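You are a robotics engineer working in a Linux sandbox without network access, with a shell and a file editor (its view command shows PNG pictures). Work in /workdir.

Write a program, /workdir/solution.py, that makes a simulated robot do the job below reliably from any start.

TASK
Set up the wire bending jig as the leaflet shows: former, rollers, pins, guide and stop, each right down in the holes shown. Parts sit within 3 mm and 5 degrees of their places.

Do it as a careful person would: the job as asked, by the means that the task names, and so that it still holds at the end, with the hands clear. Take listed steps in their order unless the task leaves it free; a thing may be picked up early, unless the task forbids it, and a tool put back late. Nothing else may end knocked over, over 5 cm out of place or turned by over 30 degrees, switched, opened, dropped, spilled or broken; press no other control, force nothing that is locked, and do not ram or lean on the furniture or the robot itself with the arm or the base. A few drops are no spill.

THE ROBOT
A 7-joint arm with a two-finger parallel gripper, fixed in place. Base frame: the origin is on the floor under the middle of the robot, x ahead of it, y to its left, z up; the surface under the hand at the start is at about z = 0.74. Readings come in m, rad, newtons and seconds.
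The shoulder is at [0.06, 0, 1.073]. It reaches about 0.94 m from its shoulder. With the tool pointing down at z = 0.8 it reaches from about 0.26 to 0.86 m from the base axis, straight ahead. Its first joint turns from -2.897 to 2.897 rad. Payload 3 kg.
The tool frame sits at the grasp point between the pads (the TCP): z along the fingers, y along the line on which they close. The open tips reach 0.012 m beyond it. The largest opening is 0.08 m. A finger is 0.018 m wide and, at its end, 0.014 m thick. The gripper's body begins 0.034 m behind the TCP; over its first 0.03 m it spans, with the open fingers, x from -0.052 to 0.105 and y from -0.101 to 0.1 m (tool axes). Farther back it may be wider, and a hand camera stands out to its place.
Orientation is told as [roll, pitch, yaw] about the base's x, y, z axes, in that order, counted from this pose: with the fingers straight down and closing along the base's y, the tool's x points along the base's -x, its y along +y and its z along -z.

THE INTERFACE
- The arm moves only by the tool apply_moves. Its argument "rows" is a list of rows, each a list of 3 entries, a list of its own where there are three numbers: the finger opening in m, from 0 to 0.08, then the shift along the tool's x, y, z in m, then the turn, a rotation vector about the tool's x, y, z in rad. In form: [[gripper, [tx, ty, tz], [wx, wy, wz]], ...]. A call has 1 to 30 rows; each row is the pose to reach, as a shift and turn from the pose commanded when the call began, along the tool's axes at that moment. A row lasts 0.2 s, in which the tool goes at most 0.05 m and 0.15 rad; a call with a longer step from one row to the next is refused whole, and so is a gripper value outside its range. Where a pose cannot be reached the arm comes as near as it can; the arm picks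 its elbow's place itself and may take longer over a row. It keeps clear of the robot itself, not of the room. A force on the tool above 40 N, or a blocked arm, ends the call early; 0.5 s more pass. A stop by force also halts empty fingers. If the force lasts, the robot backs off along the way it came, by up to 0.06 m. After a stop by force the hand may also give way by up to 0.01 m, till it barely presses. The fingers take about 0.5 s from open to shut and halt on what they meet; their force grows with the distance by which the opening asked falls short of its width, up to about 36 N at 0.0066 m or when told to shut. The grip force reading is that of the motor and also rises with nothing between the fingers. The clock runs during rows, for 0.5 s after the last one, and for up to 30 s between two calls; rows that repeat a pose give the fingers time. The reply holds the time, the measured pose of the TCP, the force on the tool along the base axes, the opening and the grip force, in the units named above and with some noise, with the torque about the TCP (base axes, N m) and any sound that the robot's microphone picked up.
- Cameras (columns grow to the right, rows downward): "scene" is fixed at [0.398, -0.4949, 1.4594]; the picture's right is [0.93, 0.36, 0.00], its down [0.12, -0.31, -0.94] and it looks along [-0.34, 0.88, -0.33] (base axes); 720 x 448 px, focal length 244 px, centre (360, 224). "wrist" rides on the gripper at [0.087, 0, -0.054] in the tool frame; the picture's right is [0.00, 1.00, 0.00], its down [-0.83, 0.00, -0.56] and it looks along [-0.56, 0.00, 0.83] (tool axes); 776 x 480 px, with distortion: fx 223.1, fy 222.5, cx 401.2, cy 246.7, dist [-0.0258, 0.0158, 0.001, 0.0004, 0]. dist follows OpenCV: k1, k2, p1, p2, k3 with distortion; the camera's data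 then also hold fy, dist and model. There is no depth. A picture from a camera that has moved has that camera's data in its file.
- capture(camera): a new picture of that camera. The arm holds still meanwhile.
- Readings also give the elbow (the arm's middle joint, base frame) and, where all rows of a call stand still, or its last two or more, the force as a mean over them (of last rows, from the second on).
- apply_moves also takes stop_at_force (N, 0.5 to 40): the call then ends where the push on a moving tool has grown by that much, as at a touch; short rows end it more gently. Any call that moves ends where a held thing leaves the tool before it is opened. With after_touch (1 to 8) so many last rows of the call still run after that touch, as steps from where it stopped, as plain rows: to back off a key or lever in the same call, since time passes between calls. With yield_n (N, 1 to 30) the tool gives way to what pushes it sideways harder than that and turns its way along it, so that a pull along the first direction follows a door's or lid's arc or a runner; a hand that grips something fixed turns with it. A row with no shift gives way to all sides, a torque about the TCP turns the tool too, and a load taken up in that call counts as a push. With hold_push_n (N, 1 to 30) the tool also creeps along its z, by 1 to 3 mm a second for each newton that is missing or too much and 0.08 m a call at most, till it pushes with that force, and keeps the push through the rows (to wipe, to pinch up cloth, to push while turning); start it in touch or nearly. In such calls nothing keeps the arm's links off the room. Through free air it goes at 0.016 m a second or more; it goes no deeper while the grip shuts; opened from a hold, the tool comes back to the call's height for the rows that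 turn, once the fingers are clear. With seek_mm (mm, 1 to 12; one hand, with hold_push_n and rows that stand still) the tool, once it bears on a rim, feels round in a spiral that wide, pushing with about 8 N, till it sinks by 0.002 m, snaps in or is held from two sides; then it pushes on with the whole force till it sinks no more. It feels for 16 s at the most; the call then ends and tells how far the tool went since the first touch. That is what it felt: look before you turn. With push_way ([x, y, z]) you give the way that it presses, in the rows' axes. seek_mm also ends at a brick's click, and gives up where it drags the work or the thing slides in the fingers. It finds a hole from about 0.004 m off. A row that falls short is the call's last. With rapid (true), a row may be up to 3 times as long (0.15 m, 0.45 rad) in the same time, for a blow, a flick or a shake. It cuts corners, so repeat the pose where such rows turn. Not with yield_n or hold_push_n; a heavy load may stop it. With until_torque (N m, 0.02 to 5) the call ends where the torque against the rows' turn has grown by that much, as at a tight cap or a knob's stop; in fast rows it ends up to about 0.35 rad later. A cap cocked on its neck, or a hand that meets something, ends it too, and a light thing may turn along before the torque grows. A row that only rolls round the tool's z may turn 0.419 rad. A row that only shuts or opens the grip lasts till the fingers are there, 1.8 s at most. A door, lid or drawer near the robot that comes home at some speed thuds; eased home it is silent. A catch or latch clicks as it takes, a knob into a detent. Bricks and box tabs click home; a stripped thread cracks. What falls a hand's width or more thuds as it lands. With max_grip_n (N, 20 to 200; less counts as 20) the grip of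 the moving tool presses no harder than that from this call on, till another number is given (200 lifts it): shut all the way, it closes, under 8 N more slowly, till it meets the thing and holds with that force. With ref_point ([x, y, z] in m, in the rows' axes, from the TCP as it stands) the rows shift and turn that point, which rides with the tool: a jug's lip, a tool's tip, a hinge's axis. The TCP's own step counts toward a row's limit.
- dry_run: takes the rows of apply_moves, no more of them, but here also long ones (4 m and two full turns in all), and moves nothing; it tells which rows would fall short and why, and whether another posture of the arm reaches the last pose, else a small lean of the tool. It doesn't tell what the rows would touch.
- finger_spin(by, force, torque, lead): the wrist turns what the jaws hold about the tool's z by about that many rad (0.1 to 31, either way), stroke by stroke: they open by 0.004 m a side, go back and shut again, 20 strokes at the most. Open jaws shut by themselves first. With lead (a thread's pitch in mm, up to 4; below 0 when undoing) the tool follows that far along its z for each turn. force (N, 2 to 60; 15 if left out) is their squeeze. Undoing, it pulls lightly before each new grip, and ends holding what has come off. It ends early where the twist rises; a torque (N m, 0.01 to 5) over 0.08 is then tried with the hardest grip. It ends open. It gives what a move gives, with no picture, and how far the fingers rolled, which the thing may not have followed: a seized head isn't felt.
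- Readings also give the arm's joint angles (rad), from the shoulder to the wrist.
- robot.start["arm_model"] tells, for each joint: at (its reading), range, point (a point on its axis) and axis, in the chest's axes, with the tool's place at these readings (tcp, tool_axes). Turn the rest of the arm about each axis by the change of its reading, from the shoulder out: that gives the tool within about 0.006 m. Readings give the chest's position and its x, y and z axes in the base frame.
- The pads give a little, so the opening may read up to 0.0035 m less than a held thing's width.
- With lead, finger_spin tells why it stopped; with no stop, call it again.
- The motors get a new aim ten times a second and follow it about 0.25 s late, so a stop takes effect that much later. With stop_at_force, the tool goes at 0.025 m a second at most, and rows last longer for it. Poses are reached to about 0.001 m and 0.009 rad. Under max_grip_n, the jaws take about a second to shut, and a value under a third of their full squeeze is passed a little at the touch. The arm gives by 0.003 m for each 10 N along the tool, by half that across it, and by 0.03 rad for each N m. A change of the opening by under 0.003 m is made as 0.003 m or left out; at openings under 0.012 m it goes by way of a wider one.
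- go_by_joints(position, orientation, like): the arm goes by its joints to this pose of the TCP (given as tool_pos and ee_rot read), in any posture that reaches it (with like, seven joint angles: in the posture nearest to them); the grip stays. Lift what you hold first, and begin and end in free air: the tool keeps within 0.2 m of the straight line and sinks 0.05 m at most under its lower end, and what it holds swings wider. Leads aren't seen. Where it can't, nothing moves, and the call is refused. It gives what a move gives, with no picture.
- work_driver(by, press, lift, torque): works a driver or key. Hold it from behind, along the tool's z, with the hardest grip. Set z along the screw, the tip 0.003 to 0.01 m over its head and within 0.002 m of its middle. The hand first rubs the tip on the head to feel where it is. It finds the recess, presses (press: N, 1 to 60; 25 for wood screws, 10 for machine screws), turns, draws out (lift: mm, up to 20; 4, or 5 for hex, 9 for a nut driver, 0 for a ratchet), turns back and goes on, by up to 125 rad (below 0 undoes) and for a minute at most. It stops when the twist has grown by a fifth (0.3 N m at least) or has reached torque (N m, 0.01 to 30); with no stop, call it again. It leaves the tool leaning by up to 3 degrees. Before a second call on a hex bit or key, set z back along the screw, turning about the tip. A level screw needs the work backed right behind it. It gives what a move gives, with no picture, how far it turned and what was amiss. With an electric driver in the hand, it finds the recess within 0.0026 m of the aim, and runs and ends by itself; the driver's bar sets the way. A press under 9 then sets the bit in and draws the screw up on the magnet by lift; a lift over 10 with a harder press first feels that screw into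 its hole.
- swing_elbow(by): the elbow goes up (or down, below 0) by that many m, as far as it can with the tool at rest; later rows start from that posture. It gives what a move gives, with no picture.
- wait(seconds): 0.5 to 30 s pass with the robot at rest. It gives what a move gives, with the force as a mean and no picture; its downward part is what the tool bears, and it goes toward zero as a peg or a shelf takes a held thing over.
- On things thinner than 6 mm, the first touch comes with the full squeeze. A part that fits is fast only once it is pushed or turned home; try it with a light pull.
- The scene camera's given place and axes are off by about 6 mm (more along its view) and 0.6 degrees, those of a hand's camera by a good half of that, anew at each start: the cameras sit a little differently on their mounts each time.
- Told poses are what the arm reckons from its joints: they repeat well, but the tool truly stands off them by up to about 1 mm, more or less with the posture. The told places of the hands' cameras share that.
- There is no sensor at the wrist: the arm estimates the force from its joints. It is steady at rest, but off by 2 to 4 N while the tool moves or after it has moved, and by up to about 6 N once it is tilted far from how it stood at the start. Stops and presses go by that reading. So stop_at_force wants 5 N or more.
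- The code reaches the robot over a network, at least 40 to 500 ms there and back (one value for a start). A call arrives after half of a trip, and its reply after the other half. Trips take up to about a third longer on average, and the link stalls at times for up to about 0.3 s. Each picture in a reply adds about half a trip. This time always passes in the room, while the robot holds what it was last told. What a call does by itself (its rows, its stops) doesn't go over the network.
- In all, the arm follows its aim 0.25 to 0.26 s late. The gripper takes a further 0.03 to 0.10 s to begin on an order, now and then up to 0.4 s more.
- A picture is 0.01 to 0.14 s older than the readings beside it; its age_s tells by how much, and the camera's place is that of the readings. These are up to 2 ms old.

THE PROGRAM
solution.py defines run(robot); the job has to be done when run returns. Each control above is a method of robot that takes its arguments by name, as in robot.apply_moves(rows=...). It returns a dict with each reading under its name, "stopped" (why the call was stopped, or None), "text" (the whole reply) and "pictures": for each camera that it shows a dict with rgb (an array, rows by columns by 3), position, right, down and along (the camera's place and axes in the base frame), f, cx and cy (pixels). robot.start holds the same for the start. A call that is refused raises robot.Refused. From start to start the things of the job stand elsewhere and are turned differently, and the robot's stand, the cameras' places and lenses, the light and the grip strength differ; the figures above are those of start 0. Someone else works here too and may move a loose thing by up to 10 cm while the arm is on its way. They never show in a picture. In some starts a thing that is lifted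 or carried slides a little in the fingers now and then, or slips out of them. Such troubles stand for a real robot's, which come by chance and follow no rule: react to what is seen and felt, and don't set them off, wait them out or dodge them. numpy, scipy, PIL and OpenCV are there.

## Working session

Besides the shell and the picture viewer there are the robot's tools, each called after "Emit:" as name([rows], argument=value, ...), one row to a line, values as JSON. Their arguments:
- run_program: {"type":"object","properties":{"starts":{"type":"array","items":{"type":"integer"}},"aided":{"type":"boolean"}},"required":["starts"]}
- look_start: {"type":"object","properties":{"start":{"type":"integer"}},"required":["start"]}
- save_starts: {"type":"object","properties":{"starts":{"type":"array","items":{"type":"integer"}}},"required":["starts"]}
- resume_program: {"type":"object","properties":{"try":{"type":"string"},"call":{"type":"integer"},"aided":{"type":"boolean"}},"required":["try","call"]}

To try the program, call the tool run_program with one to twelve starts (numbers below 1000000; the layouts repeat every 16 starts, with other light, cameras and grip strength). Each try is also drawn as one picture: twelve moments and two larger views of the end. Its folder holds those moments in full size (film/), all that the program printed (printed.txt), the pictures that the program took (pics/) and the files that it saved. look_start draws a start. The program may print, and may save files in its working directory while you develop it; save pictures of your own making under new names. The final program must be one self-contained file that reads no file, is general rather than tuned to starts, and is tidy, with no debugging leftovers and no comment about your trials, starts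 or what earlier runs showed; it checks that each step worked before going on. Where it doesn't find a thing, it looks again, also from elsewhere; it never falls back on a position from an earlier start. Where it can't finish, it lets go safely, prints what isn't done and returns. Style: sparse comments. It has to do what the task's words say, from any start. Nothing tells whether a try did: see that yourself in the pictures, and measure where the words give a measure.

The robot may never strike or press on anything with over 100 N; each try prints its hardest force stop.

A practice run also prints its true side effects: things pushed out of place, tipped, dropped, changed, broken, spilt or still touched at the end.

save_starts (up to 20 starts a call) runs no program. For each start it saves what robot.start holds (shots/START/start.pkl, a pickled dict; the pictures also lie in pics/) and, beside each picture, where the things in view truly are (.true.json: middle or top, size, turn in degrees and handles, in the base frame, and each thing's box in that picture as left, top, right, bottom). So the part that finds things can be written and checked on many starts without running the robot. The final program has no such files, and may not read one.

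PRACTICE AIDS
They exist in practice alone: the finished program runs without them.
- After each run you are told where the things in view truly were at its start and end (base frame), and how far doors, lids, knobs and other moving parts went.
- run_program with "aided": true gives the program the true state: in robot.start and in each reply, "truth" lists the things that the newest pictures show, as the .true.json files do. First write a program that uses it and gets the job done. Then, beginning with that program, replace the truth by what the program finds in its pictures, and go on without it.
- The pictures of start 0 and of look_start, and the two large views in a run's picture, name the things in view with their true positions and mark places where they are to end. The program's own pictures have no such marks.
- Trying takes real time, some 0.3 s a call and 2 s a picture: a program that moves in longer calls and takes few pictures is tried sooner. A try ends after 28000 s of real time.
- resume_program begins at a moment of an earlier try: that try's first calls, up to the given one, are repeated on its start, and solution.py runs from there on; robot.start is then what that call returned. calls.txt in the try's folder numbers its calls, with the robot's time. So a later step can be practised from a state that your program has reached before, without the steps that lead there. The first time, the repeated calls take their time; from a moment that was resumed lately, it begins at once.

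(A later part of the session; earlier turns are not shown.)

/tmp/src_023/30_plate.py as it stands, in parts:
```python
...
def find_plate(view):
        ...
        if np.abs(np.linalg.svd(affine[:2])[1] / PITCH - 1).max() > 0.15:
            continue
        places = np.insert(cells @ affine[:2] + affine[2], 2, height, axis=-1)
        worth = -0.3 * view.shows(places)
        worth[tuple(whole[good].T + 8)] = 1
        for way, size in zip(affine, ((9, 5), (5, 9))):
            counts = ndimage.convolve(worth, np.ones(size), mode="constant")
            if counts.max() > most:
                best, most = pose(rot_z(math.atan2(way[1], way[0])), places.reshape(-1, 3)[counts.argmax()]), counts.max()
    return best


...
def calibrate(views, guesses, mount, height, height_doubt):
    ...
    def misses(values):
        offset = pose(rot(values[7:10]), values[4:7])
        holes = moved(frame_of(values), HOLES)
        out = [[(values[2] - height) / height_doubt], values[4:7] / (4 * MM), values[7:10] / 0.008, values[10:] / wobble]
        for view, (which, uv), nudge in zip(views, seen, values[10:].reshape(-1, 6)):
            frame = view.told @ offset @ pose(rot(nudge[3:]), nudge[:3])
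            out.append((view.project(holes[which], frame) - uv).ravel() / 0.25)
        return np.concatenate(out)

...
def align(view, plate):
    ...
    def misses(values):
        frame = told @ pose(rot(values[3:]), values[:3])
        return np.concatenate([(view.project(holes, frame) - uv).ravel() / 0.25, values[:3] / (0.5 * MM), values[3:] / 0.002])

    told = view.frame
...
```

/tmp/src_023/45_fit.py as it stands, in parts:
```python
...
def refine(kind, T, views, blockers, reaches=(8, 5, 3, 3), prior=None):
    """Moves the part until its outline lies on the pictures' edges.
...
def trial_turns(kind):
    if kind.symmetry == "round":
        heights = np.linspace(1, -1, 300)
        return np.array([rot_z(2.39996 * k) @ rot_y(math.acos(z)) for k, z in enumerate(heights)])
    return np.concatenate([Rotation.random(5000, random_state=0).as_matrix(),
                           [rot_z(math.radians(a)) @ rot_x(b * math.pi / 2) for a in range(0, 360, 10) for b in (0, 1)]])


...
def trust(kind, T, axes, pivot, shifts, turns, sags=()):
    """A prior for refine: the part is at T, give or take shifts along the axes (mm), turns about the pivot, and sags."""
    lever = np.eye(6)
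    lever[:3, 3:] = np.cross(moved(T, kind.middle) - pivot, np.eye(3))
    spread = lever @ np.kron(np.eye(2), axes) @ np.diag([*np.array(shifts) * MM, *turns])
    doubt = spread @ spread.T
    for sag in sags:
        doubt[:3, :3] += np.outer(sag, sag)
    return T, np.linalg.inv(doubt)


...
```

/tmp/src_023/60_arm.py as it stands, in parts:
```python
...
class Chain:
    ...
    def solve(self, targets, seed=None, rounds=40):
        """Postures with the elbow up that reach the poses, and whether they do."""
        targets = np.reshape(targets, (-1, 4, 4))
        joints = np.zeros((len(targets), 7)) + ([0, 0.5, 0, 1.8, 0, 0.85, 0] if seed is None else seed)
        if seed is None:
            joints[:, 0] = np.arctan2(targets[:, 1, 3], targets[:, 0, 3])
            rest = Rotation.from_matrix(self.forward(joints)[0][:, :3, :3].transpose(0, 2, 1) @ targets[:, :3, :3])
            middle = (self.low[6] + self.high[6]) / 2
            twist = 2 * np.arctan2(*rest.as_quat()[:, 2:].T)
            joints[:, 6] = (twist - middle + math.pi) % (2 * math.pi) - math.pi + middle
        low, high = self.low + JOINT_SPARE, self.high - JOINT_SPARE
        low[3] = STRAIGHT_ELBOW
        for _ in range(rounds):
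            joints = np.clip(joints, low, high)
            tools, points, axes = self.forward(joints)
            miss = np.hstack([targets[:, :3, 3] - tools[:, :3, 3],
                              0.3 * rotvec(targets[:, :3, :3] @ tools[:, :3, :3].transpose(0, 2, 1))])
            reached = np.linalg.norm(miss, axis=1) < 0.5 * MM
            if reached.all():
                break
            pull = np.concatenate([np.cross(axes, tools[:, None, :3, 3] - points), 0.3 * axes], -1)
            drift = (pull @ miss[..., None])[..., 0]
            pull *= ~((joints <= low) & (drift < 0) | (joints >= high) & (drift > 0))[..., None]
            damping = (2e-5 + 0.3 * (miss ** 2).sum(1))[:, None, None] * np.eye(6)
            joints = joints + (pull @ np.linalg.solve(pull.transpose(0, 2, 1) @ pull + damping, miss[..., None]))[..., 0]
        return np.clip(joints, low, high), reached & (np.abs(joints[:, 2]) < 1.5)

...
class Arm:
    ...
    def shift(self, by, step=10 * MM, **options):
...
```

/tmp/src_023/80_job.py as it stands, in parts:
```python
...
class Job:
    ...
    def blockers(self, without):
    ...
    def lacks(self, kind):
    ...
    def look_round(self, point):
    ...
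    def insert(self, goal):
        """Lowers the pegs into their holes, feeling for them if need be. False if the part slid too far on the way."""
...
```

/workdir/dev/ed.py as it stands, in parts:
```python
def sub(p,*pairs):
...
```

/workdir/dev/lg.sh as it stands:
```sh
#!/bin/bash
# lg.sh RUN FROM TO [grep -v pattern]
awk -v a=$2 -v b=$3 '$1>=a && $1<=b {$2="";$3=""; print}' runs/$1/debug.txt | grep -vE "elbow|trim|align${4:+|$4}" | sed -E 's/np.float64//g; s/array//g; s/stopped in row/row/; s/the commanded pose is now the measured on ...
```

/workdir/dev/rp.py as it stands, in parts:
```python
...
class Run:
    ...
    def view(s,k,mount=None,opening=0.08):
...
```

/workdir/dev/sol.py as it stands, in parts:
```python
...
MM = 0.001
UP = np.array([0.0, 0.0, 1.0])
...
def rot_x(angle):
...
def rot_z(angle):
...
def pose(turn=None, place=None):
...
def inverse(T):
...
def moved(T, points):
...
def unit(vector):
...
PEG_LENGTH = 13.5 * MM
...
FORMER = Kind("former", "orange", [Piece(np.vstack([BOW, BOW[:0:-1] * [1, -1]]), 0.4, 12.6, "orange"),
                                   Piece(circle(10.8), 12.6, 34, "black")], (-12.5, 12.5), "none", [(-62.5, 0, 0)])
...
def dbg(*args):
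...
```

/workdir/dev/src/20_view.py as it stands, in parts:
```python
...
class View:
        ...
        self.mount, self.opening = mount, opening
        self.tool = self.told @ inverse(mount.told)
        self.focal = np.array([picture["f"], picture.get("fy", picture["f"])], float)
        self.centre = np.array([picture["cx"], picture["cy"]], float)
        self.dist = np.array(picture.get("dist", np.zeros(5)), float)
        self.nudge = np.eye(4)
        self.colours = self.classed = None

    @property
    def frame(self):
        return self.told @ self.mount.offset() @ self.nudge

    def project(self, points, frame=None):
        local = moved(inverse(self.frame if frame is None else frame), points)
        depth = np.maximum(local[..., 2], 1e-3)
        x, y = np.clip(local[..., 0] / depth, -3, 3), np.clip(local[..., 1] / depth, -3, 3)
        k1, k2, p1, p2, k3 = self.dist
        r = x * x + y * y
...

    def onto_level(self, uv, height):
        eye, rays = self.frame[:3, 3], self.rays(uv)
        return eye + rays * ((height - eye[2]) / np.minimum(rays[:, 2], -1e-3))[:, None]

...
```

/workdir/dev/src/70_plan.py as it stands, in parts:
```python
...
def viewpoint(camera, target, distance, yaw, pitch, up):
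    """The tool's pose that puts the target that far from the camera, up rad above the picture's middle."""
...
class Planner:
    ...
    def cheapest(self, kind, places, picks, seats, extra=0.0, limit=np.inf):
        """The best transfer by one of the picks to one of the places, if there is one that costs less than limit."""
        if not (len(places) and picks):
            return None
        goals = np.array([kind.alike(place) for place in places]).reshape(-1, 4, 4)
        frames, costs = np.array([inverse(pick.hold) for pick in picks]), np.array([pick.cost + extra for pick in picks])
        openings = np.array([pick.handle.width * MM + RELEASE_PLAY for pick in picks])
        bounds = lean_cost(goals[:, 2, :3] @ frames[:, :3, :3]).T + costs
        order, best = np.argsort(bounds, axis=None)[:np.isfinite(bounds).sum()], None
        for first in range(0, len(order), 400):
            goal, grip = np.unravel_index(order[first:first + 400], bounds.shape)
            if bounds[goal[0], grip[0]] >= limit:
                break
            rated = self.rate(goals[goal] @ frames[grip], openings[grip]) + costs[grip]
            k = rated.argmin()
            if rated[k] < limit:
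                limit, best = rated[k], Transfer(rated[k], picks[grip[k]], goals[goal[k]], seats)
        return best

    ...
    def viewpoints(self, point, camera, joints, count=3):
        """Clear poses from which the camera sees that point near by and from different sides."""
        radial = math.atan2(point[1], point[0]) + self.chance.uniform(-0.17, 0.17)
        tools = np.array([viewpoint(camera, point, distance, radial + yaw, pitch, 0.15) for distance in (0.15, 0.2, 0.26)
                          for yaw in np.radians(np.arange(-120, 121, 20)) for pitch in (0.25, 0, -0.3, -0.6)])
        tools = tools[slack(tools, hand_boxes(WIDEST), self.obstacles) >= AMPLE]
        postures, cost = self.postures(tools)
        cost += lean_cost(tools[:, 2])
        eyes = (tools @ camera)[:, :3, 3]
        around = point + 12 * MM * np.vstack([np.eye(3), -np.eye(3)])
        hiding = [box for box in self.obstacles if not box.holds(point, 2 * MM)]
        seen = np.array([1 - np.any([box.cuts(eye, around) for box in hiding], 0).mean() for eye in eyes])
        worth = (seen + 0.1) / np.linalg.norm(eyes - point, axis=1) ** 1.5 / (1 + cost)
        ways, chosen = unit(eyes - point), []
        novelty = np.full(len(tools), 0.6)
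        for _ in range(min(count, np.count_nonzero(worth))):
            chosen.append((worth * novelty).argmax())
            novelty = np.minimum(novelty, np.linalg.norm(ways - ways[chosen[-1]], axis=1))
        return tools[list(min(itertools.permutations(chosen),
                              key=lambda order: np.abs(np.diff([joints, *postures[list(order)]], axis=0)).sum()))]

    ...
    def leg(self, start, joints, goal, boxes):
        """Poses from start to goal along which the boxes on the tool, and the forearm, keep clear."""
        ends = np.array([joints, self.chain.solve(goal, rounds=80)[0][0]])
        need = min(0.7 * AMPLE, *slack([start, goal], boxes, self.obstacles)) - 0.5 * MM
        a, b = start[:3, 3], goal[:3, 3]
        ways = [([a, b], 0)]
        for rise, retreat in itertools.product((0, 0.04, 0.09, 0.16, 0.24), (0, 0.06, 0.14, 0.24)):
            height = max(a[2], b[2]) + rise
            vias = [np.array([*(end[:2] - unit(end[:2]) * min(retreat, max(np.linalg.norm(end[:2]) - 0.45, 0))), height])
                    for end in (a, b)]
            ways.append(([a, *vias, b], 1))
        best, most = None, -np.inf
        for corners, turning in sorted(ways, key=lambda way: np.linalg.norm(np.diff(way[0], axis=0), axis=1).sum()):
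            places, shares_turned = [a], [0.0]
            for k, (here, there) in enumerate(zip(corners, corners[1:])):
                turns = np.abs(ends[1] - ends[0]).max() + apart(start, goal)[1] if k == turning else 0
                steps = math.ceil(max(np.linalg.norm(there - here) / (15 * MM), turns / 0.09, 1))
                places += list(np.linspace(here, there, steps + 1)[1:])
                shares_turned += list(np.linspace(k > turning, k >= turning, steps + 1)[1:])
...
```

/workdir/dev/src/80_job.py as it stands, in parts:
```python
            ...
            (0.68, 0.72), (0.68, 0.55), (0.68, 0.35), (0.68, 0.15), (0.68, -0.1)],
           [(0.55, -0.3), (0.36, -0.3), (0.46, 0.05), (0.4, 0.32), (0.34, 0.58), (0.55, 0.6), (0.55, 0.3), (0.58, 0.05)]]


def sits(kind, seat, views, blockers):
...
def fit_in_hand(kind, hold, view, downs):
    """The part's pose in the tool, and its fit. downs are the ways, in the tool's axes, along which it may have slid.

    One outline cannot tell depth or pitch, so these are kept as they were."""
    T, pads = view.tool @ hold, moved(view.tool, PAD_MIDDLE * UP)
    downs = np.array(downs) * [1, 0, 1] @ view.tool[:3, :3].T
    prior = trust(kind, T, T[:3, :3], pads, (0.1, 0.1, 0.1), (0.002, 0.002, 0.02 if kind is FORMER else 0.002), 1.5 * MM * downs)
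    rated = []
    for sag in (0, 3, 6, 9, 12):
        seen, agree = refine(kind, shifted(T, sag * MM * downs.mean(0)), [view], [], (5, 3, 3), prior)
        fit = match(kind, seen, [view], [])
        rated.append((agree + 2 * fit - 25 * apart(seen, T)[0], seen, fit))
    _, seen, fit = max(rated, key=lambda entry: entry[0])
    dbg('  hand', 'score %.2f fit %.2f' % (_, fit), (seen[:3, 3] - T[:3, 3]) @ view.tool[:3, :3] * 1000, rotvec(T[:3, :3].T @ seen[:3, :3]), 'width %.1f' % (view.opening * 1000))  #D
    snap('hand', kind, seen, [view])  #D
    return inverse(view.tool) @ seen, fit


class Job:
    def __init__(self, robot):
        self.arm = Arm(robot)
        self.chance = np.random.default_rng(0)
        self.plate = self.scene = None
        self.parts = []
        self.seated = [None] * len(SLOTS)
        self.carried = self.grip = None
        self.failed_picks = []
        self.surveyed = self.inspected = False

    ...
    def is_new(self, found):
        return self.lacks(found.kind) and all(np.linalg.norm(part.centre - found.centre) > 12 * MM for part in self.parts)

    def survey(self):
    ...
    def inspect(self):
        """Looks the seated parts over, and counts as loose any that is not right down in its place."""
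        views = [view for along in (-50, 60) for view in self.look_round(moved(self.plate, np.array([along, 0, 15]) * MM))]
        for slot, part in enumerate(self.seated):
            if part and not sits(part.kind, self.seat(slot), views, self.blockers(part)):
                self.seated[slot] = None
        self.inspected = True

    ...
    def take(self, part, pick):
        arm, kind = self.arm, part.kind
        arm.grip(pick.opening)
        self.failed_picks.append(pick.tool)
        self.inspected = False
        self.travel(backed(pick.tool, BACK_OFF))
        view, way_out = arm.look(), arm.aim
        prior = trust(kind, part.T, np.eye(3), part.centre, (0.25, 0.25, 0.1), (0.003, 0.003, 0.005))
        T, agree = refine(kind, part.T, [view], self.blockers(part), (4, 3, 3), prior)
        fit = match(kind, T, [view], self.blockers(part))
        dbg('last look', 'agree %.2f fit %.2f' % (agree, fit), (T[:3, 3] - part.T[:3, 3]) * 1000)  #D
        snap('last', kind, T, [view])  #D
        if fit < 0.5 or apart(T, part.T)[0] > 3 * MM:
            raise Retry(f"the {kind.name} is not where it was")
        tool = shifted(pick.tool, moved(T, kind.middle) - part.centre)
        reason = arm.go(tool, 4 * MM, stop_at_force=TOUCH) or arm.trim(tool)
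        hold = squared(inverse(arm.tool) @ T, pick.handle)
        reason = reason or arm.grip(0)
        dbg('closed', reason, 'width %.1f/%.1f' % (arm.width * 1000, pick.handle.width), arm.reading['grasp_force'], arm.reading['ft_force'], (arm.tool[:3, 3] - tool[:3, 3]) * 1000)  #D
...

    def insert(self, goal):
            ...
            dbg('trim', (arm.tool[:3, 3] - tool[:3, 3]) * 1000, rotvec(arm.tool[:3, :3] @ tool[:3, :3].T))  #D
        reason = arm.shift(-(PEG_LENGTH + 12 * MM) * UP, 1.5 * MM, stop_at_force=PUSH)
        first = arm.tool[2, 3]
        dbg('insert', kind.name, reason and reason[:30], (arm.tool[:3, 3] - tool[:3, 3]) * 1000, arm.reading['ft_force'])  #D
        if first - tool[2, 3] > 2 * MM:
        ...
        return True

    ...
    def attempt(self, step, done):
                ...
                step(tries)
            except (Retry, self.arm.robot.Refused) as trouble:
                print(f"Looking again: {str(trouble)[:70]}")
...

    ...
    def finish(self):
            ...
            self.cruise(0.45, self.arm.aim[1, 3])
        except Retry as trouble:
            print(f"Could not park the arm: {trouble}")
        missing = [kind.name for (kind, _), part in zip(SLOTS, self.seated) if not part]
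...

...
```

```bash
cd /workdir && python - <<'E'
import sys; sys.path.insert(0,'dev')
from ed import sub
sub('20_view.py',('    def onto_level','    @property\n    def free'),'')
sub('30_plate.py',"""                best, most = pose(rot_z(math.atan2(way[1], way[0])), places.reshape(-1, 3)[counts.argmax()]), counts.max()
""","""                best = pose(rot_z(math.atan2(way[1], way[0])), places.reshape(-1, 3)[counts.argmax()])
                most = counts.max()
""","""        out = [[(values[2] - height) / height_doubt], values[4:7] / (4 * MM), values[7:10] / 0.008, values[10:] / wobble]
""","""        out = [[(values[2] - height) / height_doubt],
               values[4:7] / (4 * MM), values[7:10] / 0.008, values[10:] / wobble]
""","""        return np.concatenate([(view.project(holes, frame) - uv).ravel() / 0.25, values[:3] / (0.5 * MM), values[3:] / 0.002])
""","""        pixels = (view.project(holes, frame) - uv).ravel()
        return np.concatenate([pixels / 0.25, values[:3] / (0.5 * MM), values[3:] / 0.002])
""")
sub('45_fit.py',"""    return np.concatenate([Rotation.random(5000, random_state=0).as_matrix(),
                           [rot_z(math.radians(a)) @ rot_x(b * math.pi / 2) for a in range(0, 360, 10) for b in (0, 1)]])
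""","""    flat = [rot_z(math.radians(yaw)) @ rot_x(roll) for yaw in range(0, 360, 10) for roll in (0, math.pi / 2)]
    return np.concatenate([Rotation.random(5000, random_state=0).as_matrix(), flat])
""","A prior for refine: the part is at T, give or take shifts along the axes (mm), turns about the pivot, and sags.","A prior for refine: at T, give or take shifts along the axes (mm), turns about the pivot, and sags.")
sub('60_arm.py',"""            joints = joints + (pull @ np.linalg.solve(pull.transpose(0, 2, 1) @ pull + damping, miss[..., None]))[..., 0]
""","""            step = pull @ np.linalg.solve(pull.transpose(0, 2, 1) @ pull + damping, miss[..., None])
            joints = joints + step[..., 0]
""")
sub('70_plan.py',"""        frames, costs = np.array([inverse(pick.hold) for pick in picks]), np.array([pick.cost + extra for pick in picks])
""","""        frames = np.array([inverse(pick.hold) for pick in picks])
        costs = np.array([pick.cost + extra for pick in picks])
""","""        tools = np.array([viewpoint(camera, point, distance, radial + yaw, pitch, 0.15) for distance in (0.15, 0.2, 0.26)
                          for yaw in np.radians(np.arange(-120, 121, 20)) for pitch in (0.25, 0, -0.3, -0.6)])
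""","""        choices = itertools.product((0.15, 0.2, 0.26), np.radians(np.arange(-120, 121, 20)), (0.25, 0, -0.3, -0.6))
        tools = np.array([viewpoint(camera, point, away, radial + yaw, pitch, 0.15) for away, yaw, pitch in choices])
""","""            vias = [np.array([*(end[:2] - unit(end[:2]) * min(retreat, max(np.linalg.norm(end[:2]) - 0.45, 0))), height])
                    for end in (a, b)]
""","""            vias = [np.append(end - unit(end) * np.clip(np.linalg.norm(end) - 0.45, 0, retreat), height)
                    for end in (a[:2], b[:2])]
""")
sub('80_job.py',"""           [(0.55, -0.3), (0.36, -0.3), (0.46, 0.05), (0.4, 0.32), (0.34, 0.58), (0.55, 0.6), (0.55, 0.3), (0.58, 0.05)]]
""","""           [(0.55, -0.3), (0.36, -0.3), (0.46, 0.05), (0.4, 0.32),
            (0.34, 0.58), (0.55, 0.6), (0.55, 0.3), (0.58, 0.05)]]
""","""    prior = trust(kind, T, T[:3, :3], pads, (0.1, 0.1, 0.1), (0.002, 0.002, 0.02 if kind is FORMER else 0.002), 1.5 * MM * downs)
""","""    swivel = 0.02 if kind is FORMER else 0.002
    prior = trust(kind, T, T[:3, :3], pads, (0.1, 0.1, 0.1), (0.002, 0.002, swivel), 1.5 * MM * downs)
""","""        return self.lacks(found.kind) and all(np.linalg.norm(part.centre - found.centre) > 12 * MM for part in self.parts)
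""","""        distinct = all(np.linalg.norm(part.centre - found.centre) > 12 * MM for part in self.parts)
        return distinct and self.lacks(found.kind)
""","""        views = [view for along in (-50, 60) for view in self.look_round(moved(self.plate, np.array([along, 0, 15]) * MM))]
""","""        spots = moved(self.plate, np.array([[-50, 0, 15], [60, 0, 15]]) * MM)
        views = [view for spot in spots for view in self.look_round(spot)]
""","""        T, agree = refine(kind, part.T, [view], self.blockers(part), (4, 3, 3), prior)
""","""        T, _ = refine(kind, part.T, [view], self.blockers(part), (4, 3, 3), prior)
""","'agree %.2f fit %.2f' % (agree, fit), (T[:3, 3] - part.T[:3, 3])","'agree %.2f fit %.2f' % (_, fit), (T[:3, 3] - part.T[:3, 3])",
"        reason = arm.shift(-(PEG_LENGTH + 12 * MM) * UP","        arm.shift(-(PEG_LENGTH + 12 * MM) * UP",
"dbg('insert', kind.name, reason and reason[:30],","dbg('insert', kind.name, (arm.reading['stopped'] or '')[:30],",
"""        self.chance = np.random.default_rng(0)
""","""        self.setbacks = Retry, robot.Refused, np.linalg.LinAlgError
        self.chance = np.random.default_rng(0)
""","except (Retry, self.arm.robot.Refused) as trouble:","except self.setbacks as trouble:",
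"        except Retry as trouble:\n            print(f\"Could not","        except self.setbacks as trouble:\n            print(f\"Could not")
E
grep -n "robot\b" dev/src/80_job.py dev/src/60_arm.py; bash dev/build.sh; python -c "
import sys; sys.path.insert(0,'dev'); import sol"; df -h /workdir | tail -1; du -sh runs
```

```text
dev/src/80_job.py:50:    def __init__(self, robot):
dev/src/80_job.py:51:        self.arm = Arm(robot)
dev/src/80_job.py:52:        self.setbacks = Retry, robot.Refused, np.linalg.LinAlgError
dev/src/80_job.py:419:def run(robot):
dev/src/80_job.py:420:    job = Job(robot)
dev/src/60_arm.py:97:    def __init__(self, robot):
dev/src/60_arm.py:98:        self.robot, self.chain = robot, Chain(robot.start)
dev/src/60_arm.py:99:        self.reading = robot.start
dev/src/60_arm.py:101:        self.mount = Mount(inverse(self.tool) @ camera_frame(robot.start["pictures"]["wrist"]))
dev/src/60_arm.py:125:            self.reading = self.robot.apply_moves(rows=self.rows(batch + batch[-1:]), **options)
dev/src/60_arm.py:129:                self.reading = self.robot.wait(seconds=1.0)
dev/src/60_arm.py:159:            self.reading = self.robot.swing_elbow(by=0.3)
dev/src/60_arm.py:162:        return View(self.robot.capture(camera="wrist")["pictures"]["wrist"], self.mount, self.width)
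/dev/vda        252G   12G   70G  15% /
11G	runs
```

Emit:
run_program(starts=[64,65,66,67,68,69,70,71,72,73,74,75])

```text
start 64: the program ran to its end; ended at 1665 s after 848 calls; force stops 0; side effects: none; picture: runs/024_start64/film.png
truly, at the start (base frame, m): bow former middle [0.839, 0.437, 0.764], turned 88.0 degrees; brass roller middle [0.773, 0.263, 0.755], turned 94.0 degrees; brass roller middle [0.688, 0.345, 0.762], turned -140.0 degrees; bending pin middle [0.465, 0.355, 0.764], turned 145.0 degrees; bending pin middle [0.578, 0.336, 0.764], turned -151.0 degrees; wire guide middle [0.61, 0.405, 0.765], turned -90.0 degrees; stop block middle [0.356, 0.355, 0.761], turned 134.0 degrees; feeder cone middle [0.545, -0.235, 0.757], turned -90.0 degrees; mesh tube middle [0.655, -0.235, 0.795], turned -90.0 degrees
truly, at the end (base frame, m): bow former middle [0.625, 0.029, 0.77], turned -89.0 degrees; brass roller middle [0.575, -0.013, 0.77], turned 57.0 degrees; brass roller middle [0.675, -0.013, 0.77], turned 137.0 degrees; bending pin middle [0.6, -0.063, 0.77], turned 110.0 degrees; bending pin middle [0.65, -0.063, 0.77], turned 7.0 degrees; wire guide middle [0.663, -0.113, 0.767], turned 180.0 degrees; stop block middle [0.588, -0.138, 0.767], turned 0.0 degrees; feeder cone middle [0.545, -0.235, 0.757], turned -90.0 degrees; mesh tube middle [0.655, -0.235, 0.795], turned -90.0 degrees
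Looking again: the former is not in the fingers as it should be
Looking again: stopped in row 10: the held thing left the tool; the commanded pose is
Looking again: stopped in row 6: the held thing left the tool; the commanded pose is 
Looking again: stopped in row 8: the held thing left the tool; the commanded pose is 
Looking again: stopped in row 5: the held thing left the tool; the commanded pose is 
Looking again: stopped in row 9: the held thing left the tool; the commanded pose is 
Looking again: stopped in row 4: the held thing left the tool; the commanded pose is 
Looking again: stopped in row 7: the held thing left the tool; the commanded pose is 
Looking again: stopped in row 7: the held thing left the tool; the commanded pose is 
The jig is set up.

start 65: the program ran to its end; ended at 639 s after 337 calls; force stops 0; side effects: none; picture: runs/024_start65/film.png
truly, at the start (base frame, m): bow former middle [0.735, 0.21, 0.768], turned -90.0 degrees; brass roller middle [0.817, 0.115, 0.758], turned 151.0 degrees; brass roller middle [0.712, -0.005, 0.755], turned 178.0 degrees; bending pin middle [0.523, 0.143, 0.764], turned 67.0 degrees; bending pin middle [0.531, 0.031, 0.764], turned -11.0 degrees; wire guide middle [0.691, 0.146, 0.758], turned 3.0 degrees; stop block middle [0.847, 0.28, 0.761], turned 177.0 degrees; wing nut middle [0.445, 0.551, 0.937], turned -90.0 degrees; scrap tray middle [0.56, 0.405, 0.752], turned -90.0 degrees; door rail middle [0.445, 0.64, 0.916], turned -90.0 degrees
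truly, at the end (base frame, m): bow former middle [0.675, -0.171, 0.77], turned -90.0 degrees; brass roller middle [0.625, -0.213, 0.77], turned -160.0 degrees; brass roller middle [0.725, -0.213, 0.77], turned 174.0 degrees; bending pin middle [0.65, -0.263, 0.77], turned 17.0 degrees; bending pin middle [0.7, -0.263, 0.77], turned -36.0 degrees; wire guide middle [0.712, -0.313, 0.767], turned 180.0 degrees; stop block middle [0.637, -0.338, 0.767], turned 0.0 degrees; feeder cone middle [0.595, -0.435, 0.757], turned -90.0 degrees; mesh tube middle [0.705, -0.435, 0.795], turned -90.0 degrees
The jig is set up.

start 66: the program ran to its end; ended at 602 s after 313 calls; force stops 0; side effects: none; picture: runs/024_start66/film.png
truly, at the start (base frame, m): bow former middle [0.685, 0.16, 0.768], turned -90.0 degrees; brass roller middle [0.663, -0.069, 0.755], turned 169.0 degrees; brass roller middle [0.635, 0.036, 0.768], turned -90.0 degrees; bending pin middle [0.475, 0.095, 0.764], turned -71.0 degrees; bending pin middle [0.561, -0.065, 0.764], turned 153.0 degrees; wire guide middle [0.616, 0.095, 0.761], turned 4.0 degrees; stop block middle [0.74, 0.216, 0.761], turned -168.0 degrees; wing nut middle [0.395, 0.501, 0.937], turned -90.0 degrees; door rail middle [0.395, 0.59, 0.916], turned -90.0 degrees; rusty mesh middle [0.395, 0.59, 0.84], turned -90.0 degrees; scrap tray middle [0.51, 0.355, 0.752], turned -90.0 degrees; hutch door frame middle [0.386, 0.59, 0.841], turned -90.0 degrees; wing nut middle [0.395, 0.679, 0.937], turned -90.0 degrees
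truly, at the end (base frame, m): bow former middle [0.625, -0.221, 0.77], turned -90.0 degrees; brass roller middle [0.675, -0.263, 0.77], turned -80.0 degrees; brass roller middle [0.575, -0.263, 0.77], turned -72.0 degrees; bending pin middle [0.6, -0.313, 0.77], turned -113.0 degrees; bending pin middle [0.65, -0.313, 0.77], turned 136.0 degrees; wire guide middle [0.663, -0.363, 0.767], turned 180.0 degrees; stop block middle [0.587, -0.388, 0.767], turned 0.0 degrees; feeder cone middle [0.545, -0.485, 0.757], turned -90.0 degrees; mesh tube middle [0.655, -0.485, 0.795], turned -90.0 degrees; bending jig leaflet middle [0.858, -0.122, 0.873], turned -89.0 degrees
The jig is set up.

start 67: the program ran to its end; ended at 595 s after 321 calls; force stops 0; side effects: none; picture: runs/024_start67/film.png
truly, at the start (base frame, m): bow former middle [0.685, 0.36, 0.768], turned -90.0 degrees; brass roller middle [0.777, 0.197, 0.755], turned -79.0 degrees; brass roller middle [0.599, 0.294, 0.764], turned -82.0 degrees; bending pin middle [0.621, 0.151, 0.764], turned 40.0 degrees; bending pin middle [0.674, 0.1, 0.764], turned 122.0 degrees; wire guide middle [0.61, 0.355, 0.765], turned -90.0 degrees; stop block middle [0.886, 0.332, 0.761], turned -28.0 degrees; mesh tube middle [0.655, -0.285, 0.795], turned -90.0 degrees; feeder cone middle [0.545, -0.285, 0.757], turned -90.0 degrees; bending jig leaflet middle [0.899, -0.003, 0.873], turned -90.0 degrees
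truly, at the end (base frame, m): bow former middle [0.625, -0.021, 0.77], turned -90.0 degrees; brass roller middle [0.575, -0.063, 0.77], turned -111.0 degrees; brass roller middle [0.675, -0.063, 0.77], turned -141.0 degrees; bending pin middle [0.6, -0.113, 0.77], turned -42.0 degrees; bending pin middle [0.65, -0.113, 0.77], turned 111.0 degrees; wire guide middle [0.663, -0.163, 0.767], turned -180.0 degrees; stop block middle [0.588, -0.188, 0.767], turned -180.0 degrees; feeder cone middle [0.545, -0.285, 0.757], turned -90.0 degrees; mesh tube middle [0.655, -0.285, 0.795], turned -90.0 degrees
The jig is set up.

start 68: the program ran to its end; ended at 2407 s after 1690 calls; force stops 0; side effects: none; picture: runs/024_start68/film.png
truly, at the start (base frame, m): bow former middle [0.785, 0.36, 0.768], turned -90.0 degrees; brass roller middle [0.847, 0.249, 0.764], turned 86.0 degrees; brass roller middle [0.766, 0.296, 0.761], turned -21.0 degrees; bending pin middle [0.673, 0.299, 0.758], turned 33.0 degrees; bending pin middle [0.665, 0.208, 0.768], turned -90.0 degrees; wire guide middle [0.718, 0.426, 0.761], turned 152.0 degrees; stop block middle [0.511, 0.257, 0.761], turned -154.0 degrees; wing nut middle [0.495, 0.701, 0.937], turned -90.0 degrees; door rail middle [0.495, 0.79, 0.916], turned -90.0 degrees; scrap tray middle [0.61, 0.555, 0.752], turned -90.0 degrees
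truly, at the end (base frame, m): bow former middle [0.48, 0.101, 0.765], turned -51.0 degrees; brass roller middle [0.847, 0.249, 0.764], turned 86.0 degrees; brass roller middle [0.766, 0.296, 0.761], turned -21.0 degrees; bending pin middle [0.673, 0.299, 0.758], turned 33.0 degrees; bending pin middle [0.665, 0.208, 0.768], turned -90.0 degrees; wire guide middle [0.718, 0.426, 0.761], turned 152.0 degrees; stop block middle [0.511, 0.257, 0.761], turned -154.0 degrees; feeder cone middle [0.645, -0.285, 0.757], turned -90.0 degrees
y
Looking again: there is no clear way
Looking again: there is no clear way
Looking again: there is no clear way
Looking again: there is no clear way
Looking again: there is no clear way
Looking again: there is no clear way
Looking again: there is no clear way
Looking again: there is no clear way
Looking again: there is no clear way
Looking again: there is no clear way
Looking again: there is no clear way
Looking again: there is no clear way
Looking again: there is no clear way
Looking again: there is no clear way
Looking again: there is no clear way
Looking again: there is no clear way
Looking again: there is no clear way
Looking again: there is no clear way
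Looking again: there is no clear way
Looking again: there is no clear way
Looking again: there is no clear way
Looking again: there is no clear way
Looking again: there is no clear way
Looking again: there is no clear way
Looking again: there is no clear way
Looking again: there is no clear way
Looking again: there is no clear way
Looking again: there is no clear way
Looking again: there is no clear way
Looking again: there is no clear way
Looking again: there is no clear way
Looking again: there is no clear way
Looking again: there is no clear way
Looking again: there is no clear way
Looking again: there is no clear way
Looking again: there is no clear way
Looking again: there is no clear way
Looking again: there is no clear way
Looking again: there is no clear way
Looking again: there is no clear way
Looking again: there is no clear way
Looking again: there is no clear way
Looking again: there is no clear way
Looking again: there is no clear way
Looking again: there is no clear way
Looking again: there is no clear way
Looking again: there is no clear way
Looking again: there is no clear way
Looking again: there is no clear way
Looking again: there is no clear way
Looking again: there is no clear way
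Looking again: there is no clear way
Looking again: there is no clear way
Looking again: there is no clear way
Looking again: there is no clear way
Looking again: there is no clear way
Looking again: there is no clear way
Looking again: there is no clear way
Looking again: there is no clear way
Looking again: there is no clear way
Looking again: there is no clear way
Looking again: there is no clear way
Looking again: there is no clear way
Looking again: there is no clear way
Looking again: there is no clear way
Looking again: there is no clear way
Not done: former, roller, roller, pin, pin, guide, stop

start 69: the program ran to its end; ended at 617 s after 322 calls; force stops 0; side effects: none; picture: runs/024_start69/film.png
truly, at the start (base frame, m): bow former middle [0.775, 0.323, 0.763], turned 139.0 degrees; brass roller middle [0.796, 0.124, 0.764], turned -157.0 degrees; brass roller middle [0.658, 0.042, 0.755], turned -11.0 degrees; bending pin middle [0.566, 0.004, 0.764], turned 85.0 degrees; bending pin middle [0.615, 0.108, 0.768], turned -90.0 degrees; wire guide middle [0.654, 0.319, 0.763], turned -77.0 degrees; stop block middle [0.493, -0.068, 0.761], turned 142.0 degrees; feeder cone middle [0.595, -0.385, 0.757], turned -90.0 degrees; mesh tube middle [0.705, -0.385, 0.795], turned -90.0 degrees; bending jig leaflet middle [0.931, -0.018, 0.873], turned -90.0 degrees
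truly, at the end (base frame, m): bow former middle [0.675, -0.121, 0.77], turned -90.0 degrees; brass roller middle [0.625, -0.163, 0.77], turned -158.0 degrees; brass roller middle [0.725, -0.163, 0.77], turned 145.0 degrees; bending pin middle [0.7, -0.213, 0.77], turned 66.0 degrees; bending pin middle [0.65, -0.213, 0.77], turned -111.0 degrees; wire guide middle [0.713, -0.263, 0.767], turned 179.0 degrees; stop block middle [0.638, -0.288, 0.767], turned 0.0 degrees; feeder cone middle [0.595, -0.385, 0.757], turned -90.0 degrees; mesh tube middle [0.705, -0.385, 0.795], turned -90.0 degrees
The jig is set up.

start 70: the program ran to its end; ended at 640 s after 288 calls; force stops 0; side effects: none; picture: runs/024_start70/film.png
truly, at the start (base frame, m): bow former middle [0.685, 0.36, 0.768], turned -90.0 degrees; brass roller middle [0.7, 0.167, 0.764], turned -33.0 degrees; brass roller middle [0.667, 0.296, 0.76], turned 124.0 degrees; bending pin middle [0.542, 0.299, 0.758], turned -168.0 degrees; bending pin middle [0.381, 0.188, 0.764], turned -64.0 degrees; wire guide middle [0.643, 0.43, 0.761], turned -45.0 degrees; stop block middle [0.758, 0.26, 0.761], turned 61.0 degrees; wing nut middle [0.395, 0.701, 0.937], turned -90.0 degrees; scrap tray middle [0.51, 0.555, 0.752], turned -90.0 degrees
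truly, at the end (base frame, m): bow former middle [0.625, -0.021, 0.77], turned -90.0 degrees; brass roller middle [0.675, -0.063, 0.77], turned -67.0 degrees; brass roller middle [0.575, -0.063, 0.77], turned 27.0 degrees; bending pin middle [0.6, -0.113, 0.77], turned 92.0 degrees; bending pin middle [0.65, -0.113, 0.77], turned -96.0 degrees; wire guide middle [0.663, -0.163, 0.767], turned 180.0 degrees; stop block middle [0.588, -0.188, 0.767], turned 0.0 degrees; feeder cone middle [0.545, -0.285, 0.757], turned -90.0 degrees; mesh tube middle [0.655, -0.285, 0.795], turned -90.0 degrees
The jig is set up.

start 71: the program ran to its end; ended at 523 s after 273 calls; force stops 0; side effects: none; picture: runs/024_start71/film.png
truly, at the start (base frame, m): bow former middle [0.685, 0.41, 0.768], turned -90.0 degrees; brass roller middle [0.7, 0.286, 0.768], turned -90.0 degrees; brass roller middle [0.661, 0.343, 0.763], turned 52.0 degrees; bending pin middle [0.409, 0.362, 0.764], turned -119.0 degrees; bending pin middle [0.603, 0.23, 0.764], turned -19.0 degrees; wire guide middle [0.622, 0.479, 0.761], turned -146.0 degrees; stop block middle [0.734, 0.52, 0.761], turned 112.0 degrees; wing nut middle [0.395, 0.751, 0.937], turned -90.0 degrees
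truly, at the end (base frame, m): bow former middle [0.625, 0.029, 0.77], turned -90.0 degrees; brass roller middle [0.675, -0.013, 0.77], turned -125.0 degrees; brass roller middle [0.575, -0.013, 0.77], turned -34.0 degrees; bending pin middle [0.6, -0.063, 0.77], turned -161.0 degrees; bending pin middle [0.65, -0.063, 0.77], turned -52.0 degrees; wire guide middle [0.663, -0.113, 0.767], turned 0.0 degrees; stop block middle [0.588, -0.138, 0.767], turned 0.0 degrees; feeder cone middle [0.545, -0.235, 0.757], turned -90.0 degrees; mesh tube middle [0.655, -0.235, 0.795], turned -90.0 degrees
The jig is set up.

start 72: the program ran to its end; ended at 1851 s after 1247 calls; force stops 0; side effects: none; picture: runs/024_start72/film.png
truly, at the start (base frame, m): bow former middle [0.685, 0.26, 0.768], turned -90.0 degrees; brass roller middle [0.722, 0.011, 0.764], turned -130.0 degrees; brass roller middle [0.635, 0.136, 0.768], turned -90.0 degrees; bending pin middle [0.41, 0.139, 0.764], turned -114.0 degrees; bending pin middle [0.581, 0.052, 0.764], turned -175.0 degrees; wire guide middle [0.61, 0.255, 0.765], turned -90.0 degrees; stop block middle [0.876, 0.225, 0.761], turned 31.0 degrees; wing nut middle [0.395, 0.601, 0.937], turned -90.0 degrees; scrap tray middle [0.51, 0.455, 0.752], turned -90.0 degrees; door rail middle [0.395, 0.69, 0.916], turned -90.0 degrees; rusty mesh middle [0.395, 0.69, 0.84], turned -90.0 degrees; hutch door frame middle [0.386, 0.69, 0.841], turned -90.0 degrees
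truly, at the end (base frame, m): bow former middle [0.625, -0.121, 0.77], turned -89.0 degrees; brass roller middle [0.675, -0.163, 0.77], turned -142.0 degrees; brass roller middle [0.575, -0.163, 0.77], turned -92.0 degrees; bending pin middle [0.6, -0.213, 0.77], turned -156.0 degrees; bending pin middle [0.65, -0.213, 0.77], turned 106.0 degrees; wire guide middle [0.662, -0.263, 0.767], turned 180.0 degrees; stop block middle [0.894, 0.212, 0.751], turned 45.0 degrees; scrap tray middle [0.51, 0.455, 0.752], turned -90.0 degrees
Looking again: the fingers did not shut well on the stop
Looking again: stopped in row 10: the held thing left the tool; the commanded pose is
Looking again: the stop could not be gripped where it lay
Looking again: the stop could not be gripped where it lay
Looking again: the stop could not be gripped where it lay
Looking again: the stop could not be gripped where it lay
Looking again: the stop could not be gripped where it lay
Looking again: the stop could not be gripped where it lay
Looking again: the stop could not be gripped where it lay
Looking again: the stop could not be gripped where it lay
Looking again: the stop could not be gripped where it lay
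Looking again: the stop could not be gripped where it lay
Looking again: the stop could not be gripped where it lay
Looking again: the stop could not be gripped where it lay
Looking again: the stop could not be gripped where it lay
Looking again: the stop could not be gripped where it lay
Looking again: the stop could not be gripped where it lay
Looking again: the stop could not be gripped where it lay
Looking again: the stop could not be gripped where it lay
Looking again: the stop could not be gripped where it lay
Looking again: the stop could not be gripped where it lay
Looking again: the stop could not be gripped where it lay
Looking again: the stop could not be gripped where it lay
Looking again: the stop could not be gripped where it lay
Looking again: the stop could not be gripped where it lay
Looking again: the stop could not be gripped where it lay
Looking again: the stop could not be gripped where it lay
Looking again: the stop could not be gripped where it lay
Looking again: the stop could not be gripped where it lay
Looking again: the stop could not be gripped where it lay
Not done: stop

start 73: the program ran to its end; ended at 620 s after 301 calls; force stops 0; side effects: none; picture: runs/024_start73/film.png
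truly, at the start (base frame, m): bow former middle [0.735, 0.31, 0.768], turned -90.0 degrees; brass roller middle [0.701, 0.074, 0.764], turned -113.0 degrees; brass roller middle [0.645, 0.245, 0.763], turned -172.0 degrees; bending pin middle [0.573, 0.241, 0.764], turned -6.0 degrees; bending pin middle [0.501, -0.02, 0.764], turned 101.0 degrees; wire guide middle [0.66, 0.305, 0.765], turned -90.0 degrees; stop block middle [0.533, 0.177, 0.75], turned 67.0 degrees; feeder cone middle [0.595, -0.335, 0.757], turned -90.0 degrees; mesh tube middle [0.705, -0.335, 0.795], turned -90.0 degrees
truly, at the end (base frame, m): bow former middle [0.675, -0.071, 0.77], turned -89.0 degrees; brass roller middle [0.725, -0.113, 0.77], turned -129.0 degrees; brass roller middle [0.625, -0.113, 0.77], turned 88.0 degrees; bending pin middle [0.65, -0.163, 0.77], turned -44.0 degrees; bending pin middle [0.7, -0.163, 0.77], turned 81.0 degrees; wire guide middle [0.713, -0.213, 0.767], turned 180.0 degrees; stop block middle [0.638, -0.238, 0.767], turned -180.0 degrees; feeder cone middle [0.595, -0.335, 0.757], turned -90.0 degrees; mesh tube middle [0.705, -0.335, 0.795], turned -90.0 degrees
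The jig is set up.

start 74: the program ran to its end; ended at 1031 s after 590 calls; force stops 0; side effects: none; picture: runs/024_start74/film.png
truly, at the start (base frame, m): bow former middle [0.735, 0.41, 0.768], turned -90.0 degrees; brass roller middle [0.75, 0.286, 0.768], turned -90.0 degrees; brass roller middle [0.662, 0.196, 0.755], turned -171.0 degrees; bending pin middle [0.535, 0.383, 0.747], turned -89.0 degrees; bending pin middle [0.528, 0.24, 0.764], turned -118.0 degrees; wire guide middle [0.66, 0.405, 0.765], turned -90.0 degrees; stop block middle [0.808, 0.275, 0.761], turned 48.0 degrees
truly, at the end (base frame, m): bow former middle [0.675, 0.029, 0.77], turned -90.0 degrees; brass roller middle [0.725, -0.013, 0.77], turned -127.0 degrees; brass roller middle [0.625, -0.013, 0.77], turned -53.0 degrees; bending pin middle [0.65, -0.063, 0.77], turned 102.0 degrees; bending pin middle [0.7, -0.063, 0.77], turned -150.0 degrees; wire guide middle [0.712, -0.113, 0.767], turned 180.0 degrees; stop block middle [0.637, -0.138, 0.767], turned 0.0 degrees; feeder cone middle [0.595, -0.235, 0.757], turned -90.0 degrees; mesh tube middle [0.705, -0.235, 0.795], turned -90.0 degrees
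Looking again: stopped in row 4: the held thing left the tool; the commanded pose is 
Looking again: stopped in row 11: the held thing left the tool; the commanded pose is
Looking again: stopped in row 10: the held thing left the tool; the commanded pose is
Looking again: the pin is not where it was
Looking again: stopped in row 12: the held thing left the tool; the commanded pose is
The jig is set up.

start 75: the program ran to its end; ended at 622 s after 304 calls; force stops 0; side effects: none; picture: runs/024_start75/film.png
truly, at the start (base frame, m): bow former middle [0.747, 0.196, 0.765], turned 161.0 degrees; brass roller middle [0.74, 0.058, 0.764], turned 127.0 degrees; brass roller middle [0.596, 0.059, 0.764], turned -142.0 degrees; bending pin middle [0.565, 0.158, 0.768], turned -90.0 degrees; bending pin middle [0.47, -0.047, 0.764], turned 75.0 degrees; wire guide middle [0.636, 0.195, 0.757], turned -180.0 degrees; stop block middle [0.481, 0.107, 0.75], turned -91.0 degrees; scrap tray middle [0.51, 0.455, 0.752], turned -90.0 degrees
truly, at the end (base frame, m): bow former middle [0.625, -0.121, 0.77], turned -89.0 degrees; brass roller middle [0.675, -0.163, 0.77], turned 104.0 degrees; brass roller middle [0.575, -0.163, 0.77], turned -130.0 degrees; bending pin middle [0.6, -0.213, 0.77], turned -129.0 degrees; bending pin middle [0.65, -0.213, 0.77], turned 64.0 degrees; wire guide middle [0.663, -0.263, 0.767], turned 0.0 degrees; stop block middle [0.588, -0.288, 0.767], turned 180.0 degrees; feeder cone middle [0.545, -0.385, 0.757], turned -90.0 degrees; mesh tube middle [0.655, -0.385, 0.795], turned -90.0 degrees
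The jig is set up.
```

```bash
cd /workdir && W=200 dev/lg.sh 024_start68 0 400 | head -70
```

```text
22.8 found [725.916 -89.879 760.5 ] [[724.0, -84.0], [728.0, -85.0], [729.0, -88.0], [726.0, -90.0]]
22.8 holes [45, 44, 41, 45]
22.8 holes [45, 44, 41, 45]
22.8 plate [724.993 -87.526 761.773] [-0.262 0.361 -8.337 0.974 -3.332 0.249]
32.7 off ((0.008430125294981623), (0.005382934113164833)) row 15: the force on the tool
34.2 holes [45, 44, 41, 45]
34.2 holes [45, 44, 41, 45]
34.2 plate [725.209 -87.52 760.209] [-0.261 -0.456 -7.058 0.982 -3.323 0.216]
43.0 lag ((0.0026600986277411816), (0.007686020453833206)) [0.248 -0.374 0.059 2.669 0.021 0.843 0.293] t: 43.0 tool_pos: [0.4343, 0.118, 0.9979] ee_rot: [-0.005, -0.005, -0.003] ft_force: [0.2, 0.9, 
47.0 lag ((0.003166147030551855), (0.005834035417275106)) [0.422 -0.016 0.368 2.288 -0.002 0.866 0.796] t: 47.0 tool_pos: [0.4203, 0.3644, 0.9975] ee_rot: [-0.003, -0.004, -0.003] ft_force: [0.6, 0.1,
48.6 off ((0.0029180447659065533), (0.005834035417275106)) None
64.0 sight former [0.769 0.358 0.772] fit 0.86
64.0 sight former [0.819 0.365 0.762] fit 0.86
64.0 sight roller [0.643 -0.281 0.756] fit 0.44
64.0 sight roller [0.766 0.297 0.761] fit 0.90
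64.0 sight roller [0.848 0.249 0.762] fit 0.87
64.0 sight roller [0.63 -0.258 0.775] fit 0.45
64.0 sight pin [0.673 0.304 0.764] fit 0.91
64.0 sight pin [0.664 0.209 0.777] fit 0.90
64.0 sight pin [0.685 0.288 0.746] fit 0.91
64.0 sight guide [0.718 0.426 0.769] fit 0.88
64.0 sight guide [0.744 0.436 0.746] fit 0.88
64.0 sight stop [0.509 0.257 0.768] fit 0.90
64.0 survey [('pin', [0.673, 0.304, 0.763], 127), ('roller', [0.765, 0.301, 0.766], 35), ('stop', [0.511, 0.257, 0.767], 0), ('pin', [0.665, 0.209, 0.775], 0), ('guide', [0.718, 0.427, 0.768], 0), ('r
85.2 examine former fit 0.88 (([784.838, 355.868, 758.514]), 'tilt 0.0')
85.2 PLAN former picks cost 2.30 (0, 24, 12.6, 'round', 21.6, 0) z [0.224 -0.129 -0.966] goal [0.37 0.552 0.753] tilt 0 False z [0.129 0.224 -0.966]
101.8 last look agree 0.57 fit 0.81 [-0.206 0.257 -0.069]
107.9 closed None width 21.2/21.6 20.6 [1.3, 0.7, -0.8] [0.134 0.192 -0.07 ]
110.6 hand score 1.84 fit 0.73 [0.135 0.069 0.483] [0. 0. -0.025] width 21.2
127.0 off ((0.0036518819814998845), (0.0047443366912041825)) row 19: the force on the tool
127.0 laid [0.309 -0.119 0.637] [-0.9, 0.0, -1.9]
148.3 examine former fit 0.86 (([370.016, 552.539, 754.559]), 'tilt 0.0')
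148.3 PLAN former picks cost 0.19 (0, 24, 12.6, 'round', 21.6, 0) z [-0.178 -0.188 -0.966] goal [0.725 -0.025 0.76 ] tilt 0 True z [-0.183 0.183 -0.966]
160.2 last look agree 0.69 fit 0.91 [0.145 -0.1 -0.059]
166.4 closed None width 21.2/21.6 20.8 [2.0, -3.1, -0.4] [-0.099 0.303 0.377]
169.1 hand score 2.32 fit 0.93 [-0.142 0.283 0.287] [0.002 0.001 0.006] width 21.2
183.3 off ((0.0007846352683178712), (0.006433903286369652)) row 16: the held thing left t
183.3 RETRY row 16: the held thing left the tool; 
206.5 sight former [0.481 0.101 0.761] fit 0.73
206.5 sight former [0.512 0.476 0.746] fit -0.95
206.5 sight roller [0.643 -0.281 0.755] fit 0.43
206.5 sight roller [0.766 0.296 0.761] fit 0.92
206.5 sight roller [0.848 0.25 0.762] fit 0.87
206.5 sight roller [0.63 -0.259 0.776] fit 0.30
206.5 sight pin [0.673 0.304 0.764] fit 0.91
206.5 sight pin [0.664 0.209 0.779] fit 0.90
206.5 sight pin [0.685 0.288 0.746] fit 0.91
206.5 sight pin [0.772 -0.52 0.754] fit 0.16
206.5 sight guide [0.718 0.426 0.769] fit 0.88
206.5 sight stop [0.51 0.258 0.768] fit 0.81
250.9 examine former fit 0.80 (([487.445, 95.224, 760.384]), 'tilt 40.6')
250.9 survey [('roller', [0.765, 0.3, 0.766], 36), ('pin', [0.673, 0.304, 0.763], 128), ('pin', [0.665, 0.209, 0.775], 0), ('guide', [0.718, 0.427, 0.768], 0), ('roller', [0.846, 0.25, 0.771], 0), ('s
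257.7 no way [0.496 0.113 0.942] [-0.183 -0.167 -0.969] [1.808 0.524 -1.196 2.477 -0.108 0.709 2.047]
261.3 RETRY there is no clear way
262.4 no way [0.42 -0.188 1. ] [0. 0. -1.] [1.909 0.449 -1.314 2.475 -0.185 0.78 2.07 ]
266.0 RETRY there is no clear way
267.1 no way [0.42 -0.188 1. ] [0. 0. -1.] [2.063 0.461 -1.477 2.47 -0.145 0.845 2.009]
270.7 RETRY there is no clear way
271.9 no way [0.42 -0.188 1. ] [0. 0. -1.] [2.208 0.353 -1.635 2.45 -0.272 0.934 2.072]
275.8 RETRY there is no clear way
276.9 no way [0.42 -0.188 1. ] [0. 0. -1.] [2.374 0.333 -1.81 2.428 -0.295 1.009 2.058]
280.7 RETRY there is no clear way
310.3 sight former [0.484 0.104 0.757] fit 0.64
310.3 sight former [0.512 0.476 0.746] fit 0.00
310.3 sight roller [0.642 -0.28 0.757] fit 0.48
310.3 sight roller [0.767 0.297 0.76 ] fit 0.92
310.3 sight roller [0.848 0.249 0.763] fit 0.88
310.3 sight pin [0.673 0.304 0.763] fit 0.91
310.3 sight pin [0.664 0.208 0.778] fit 0.91
310.3 sight pin [0.685 0.288 0.746] fit 0.91
```

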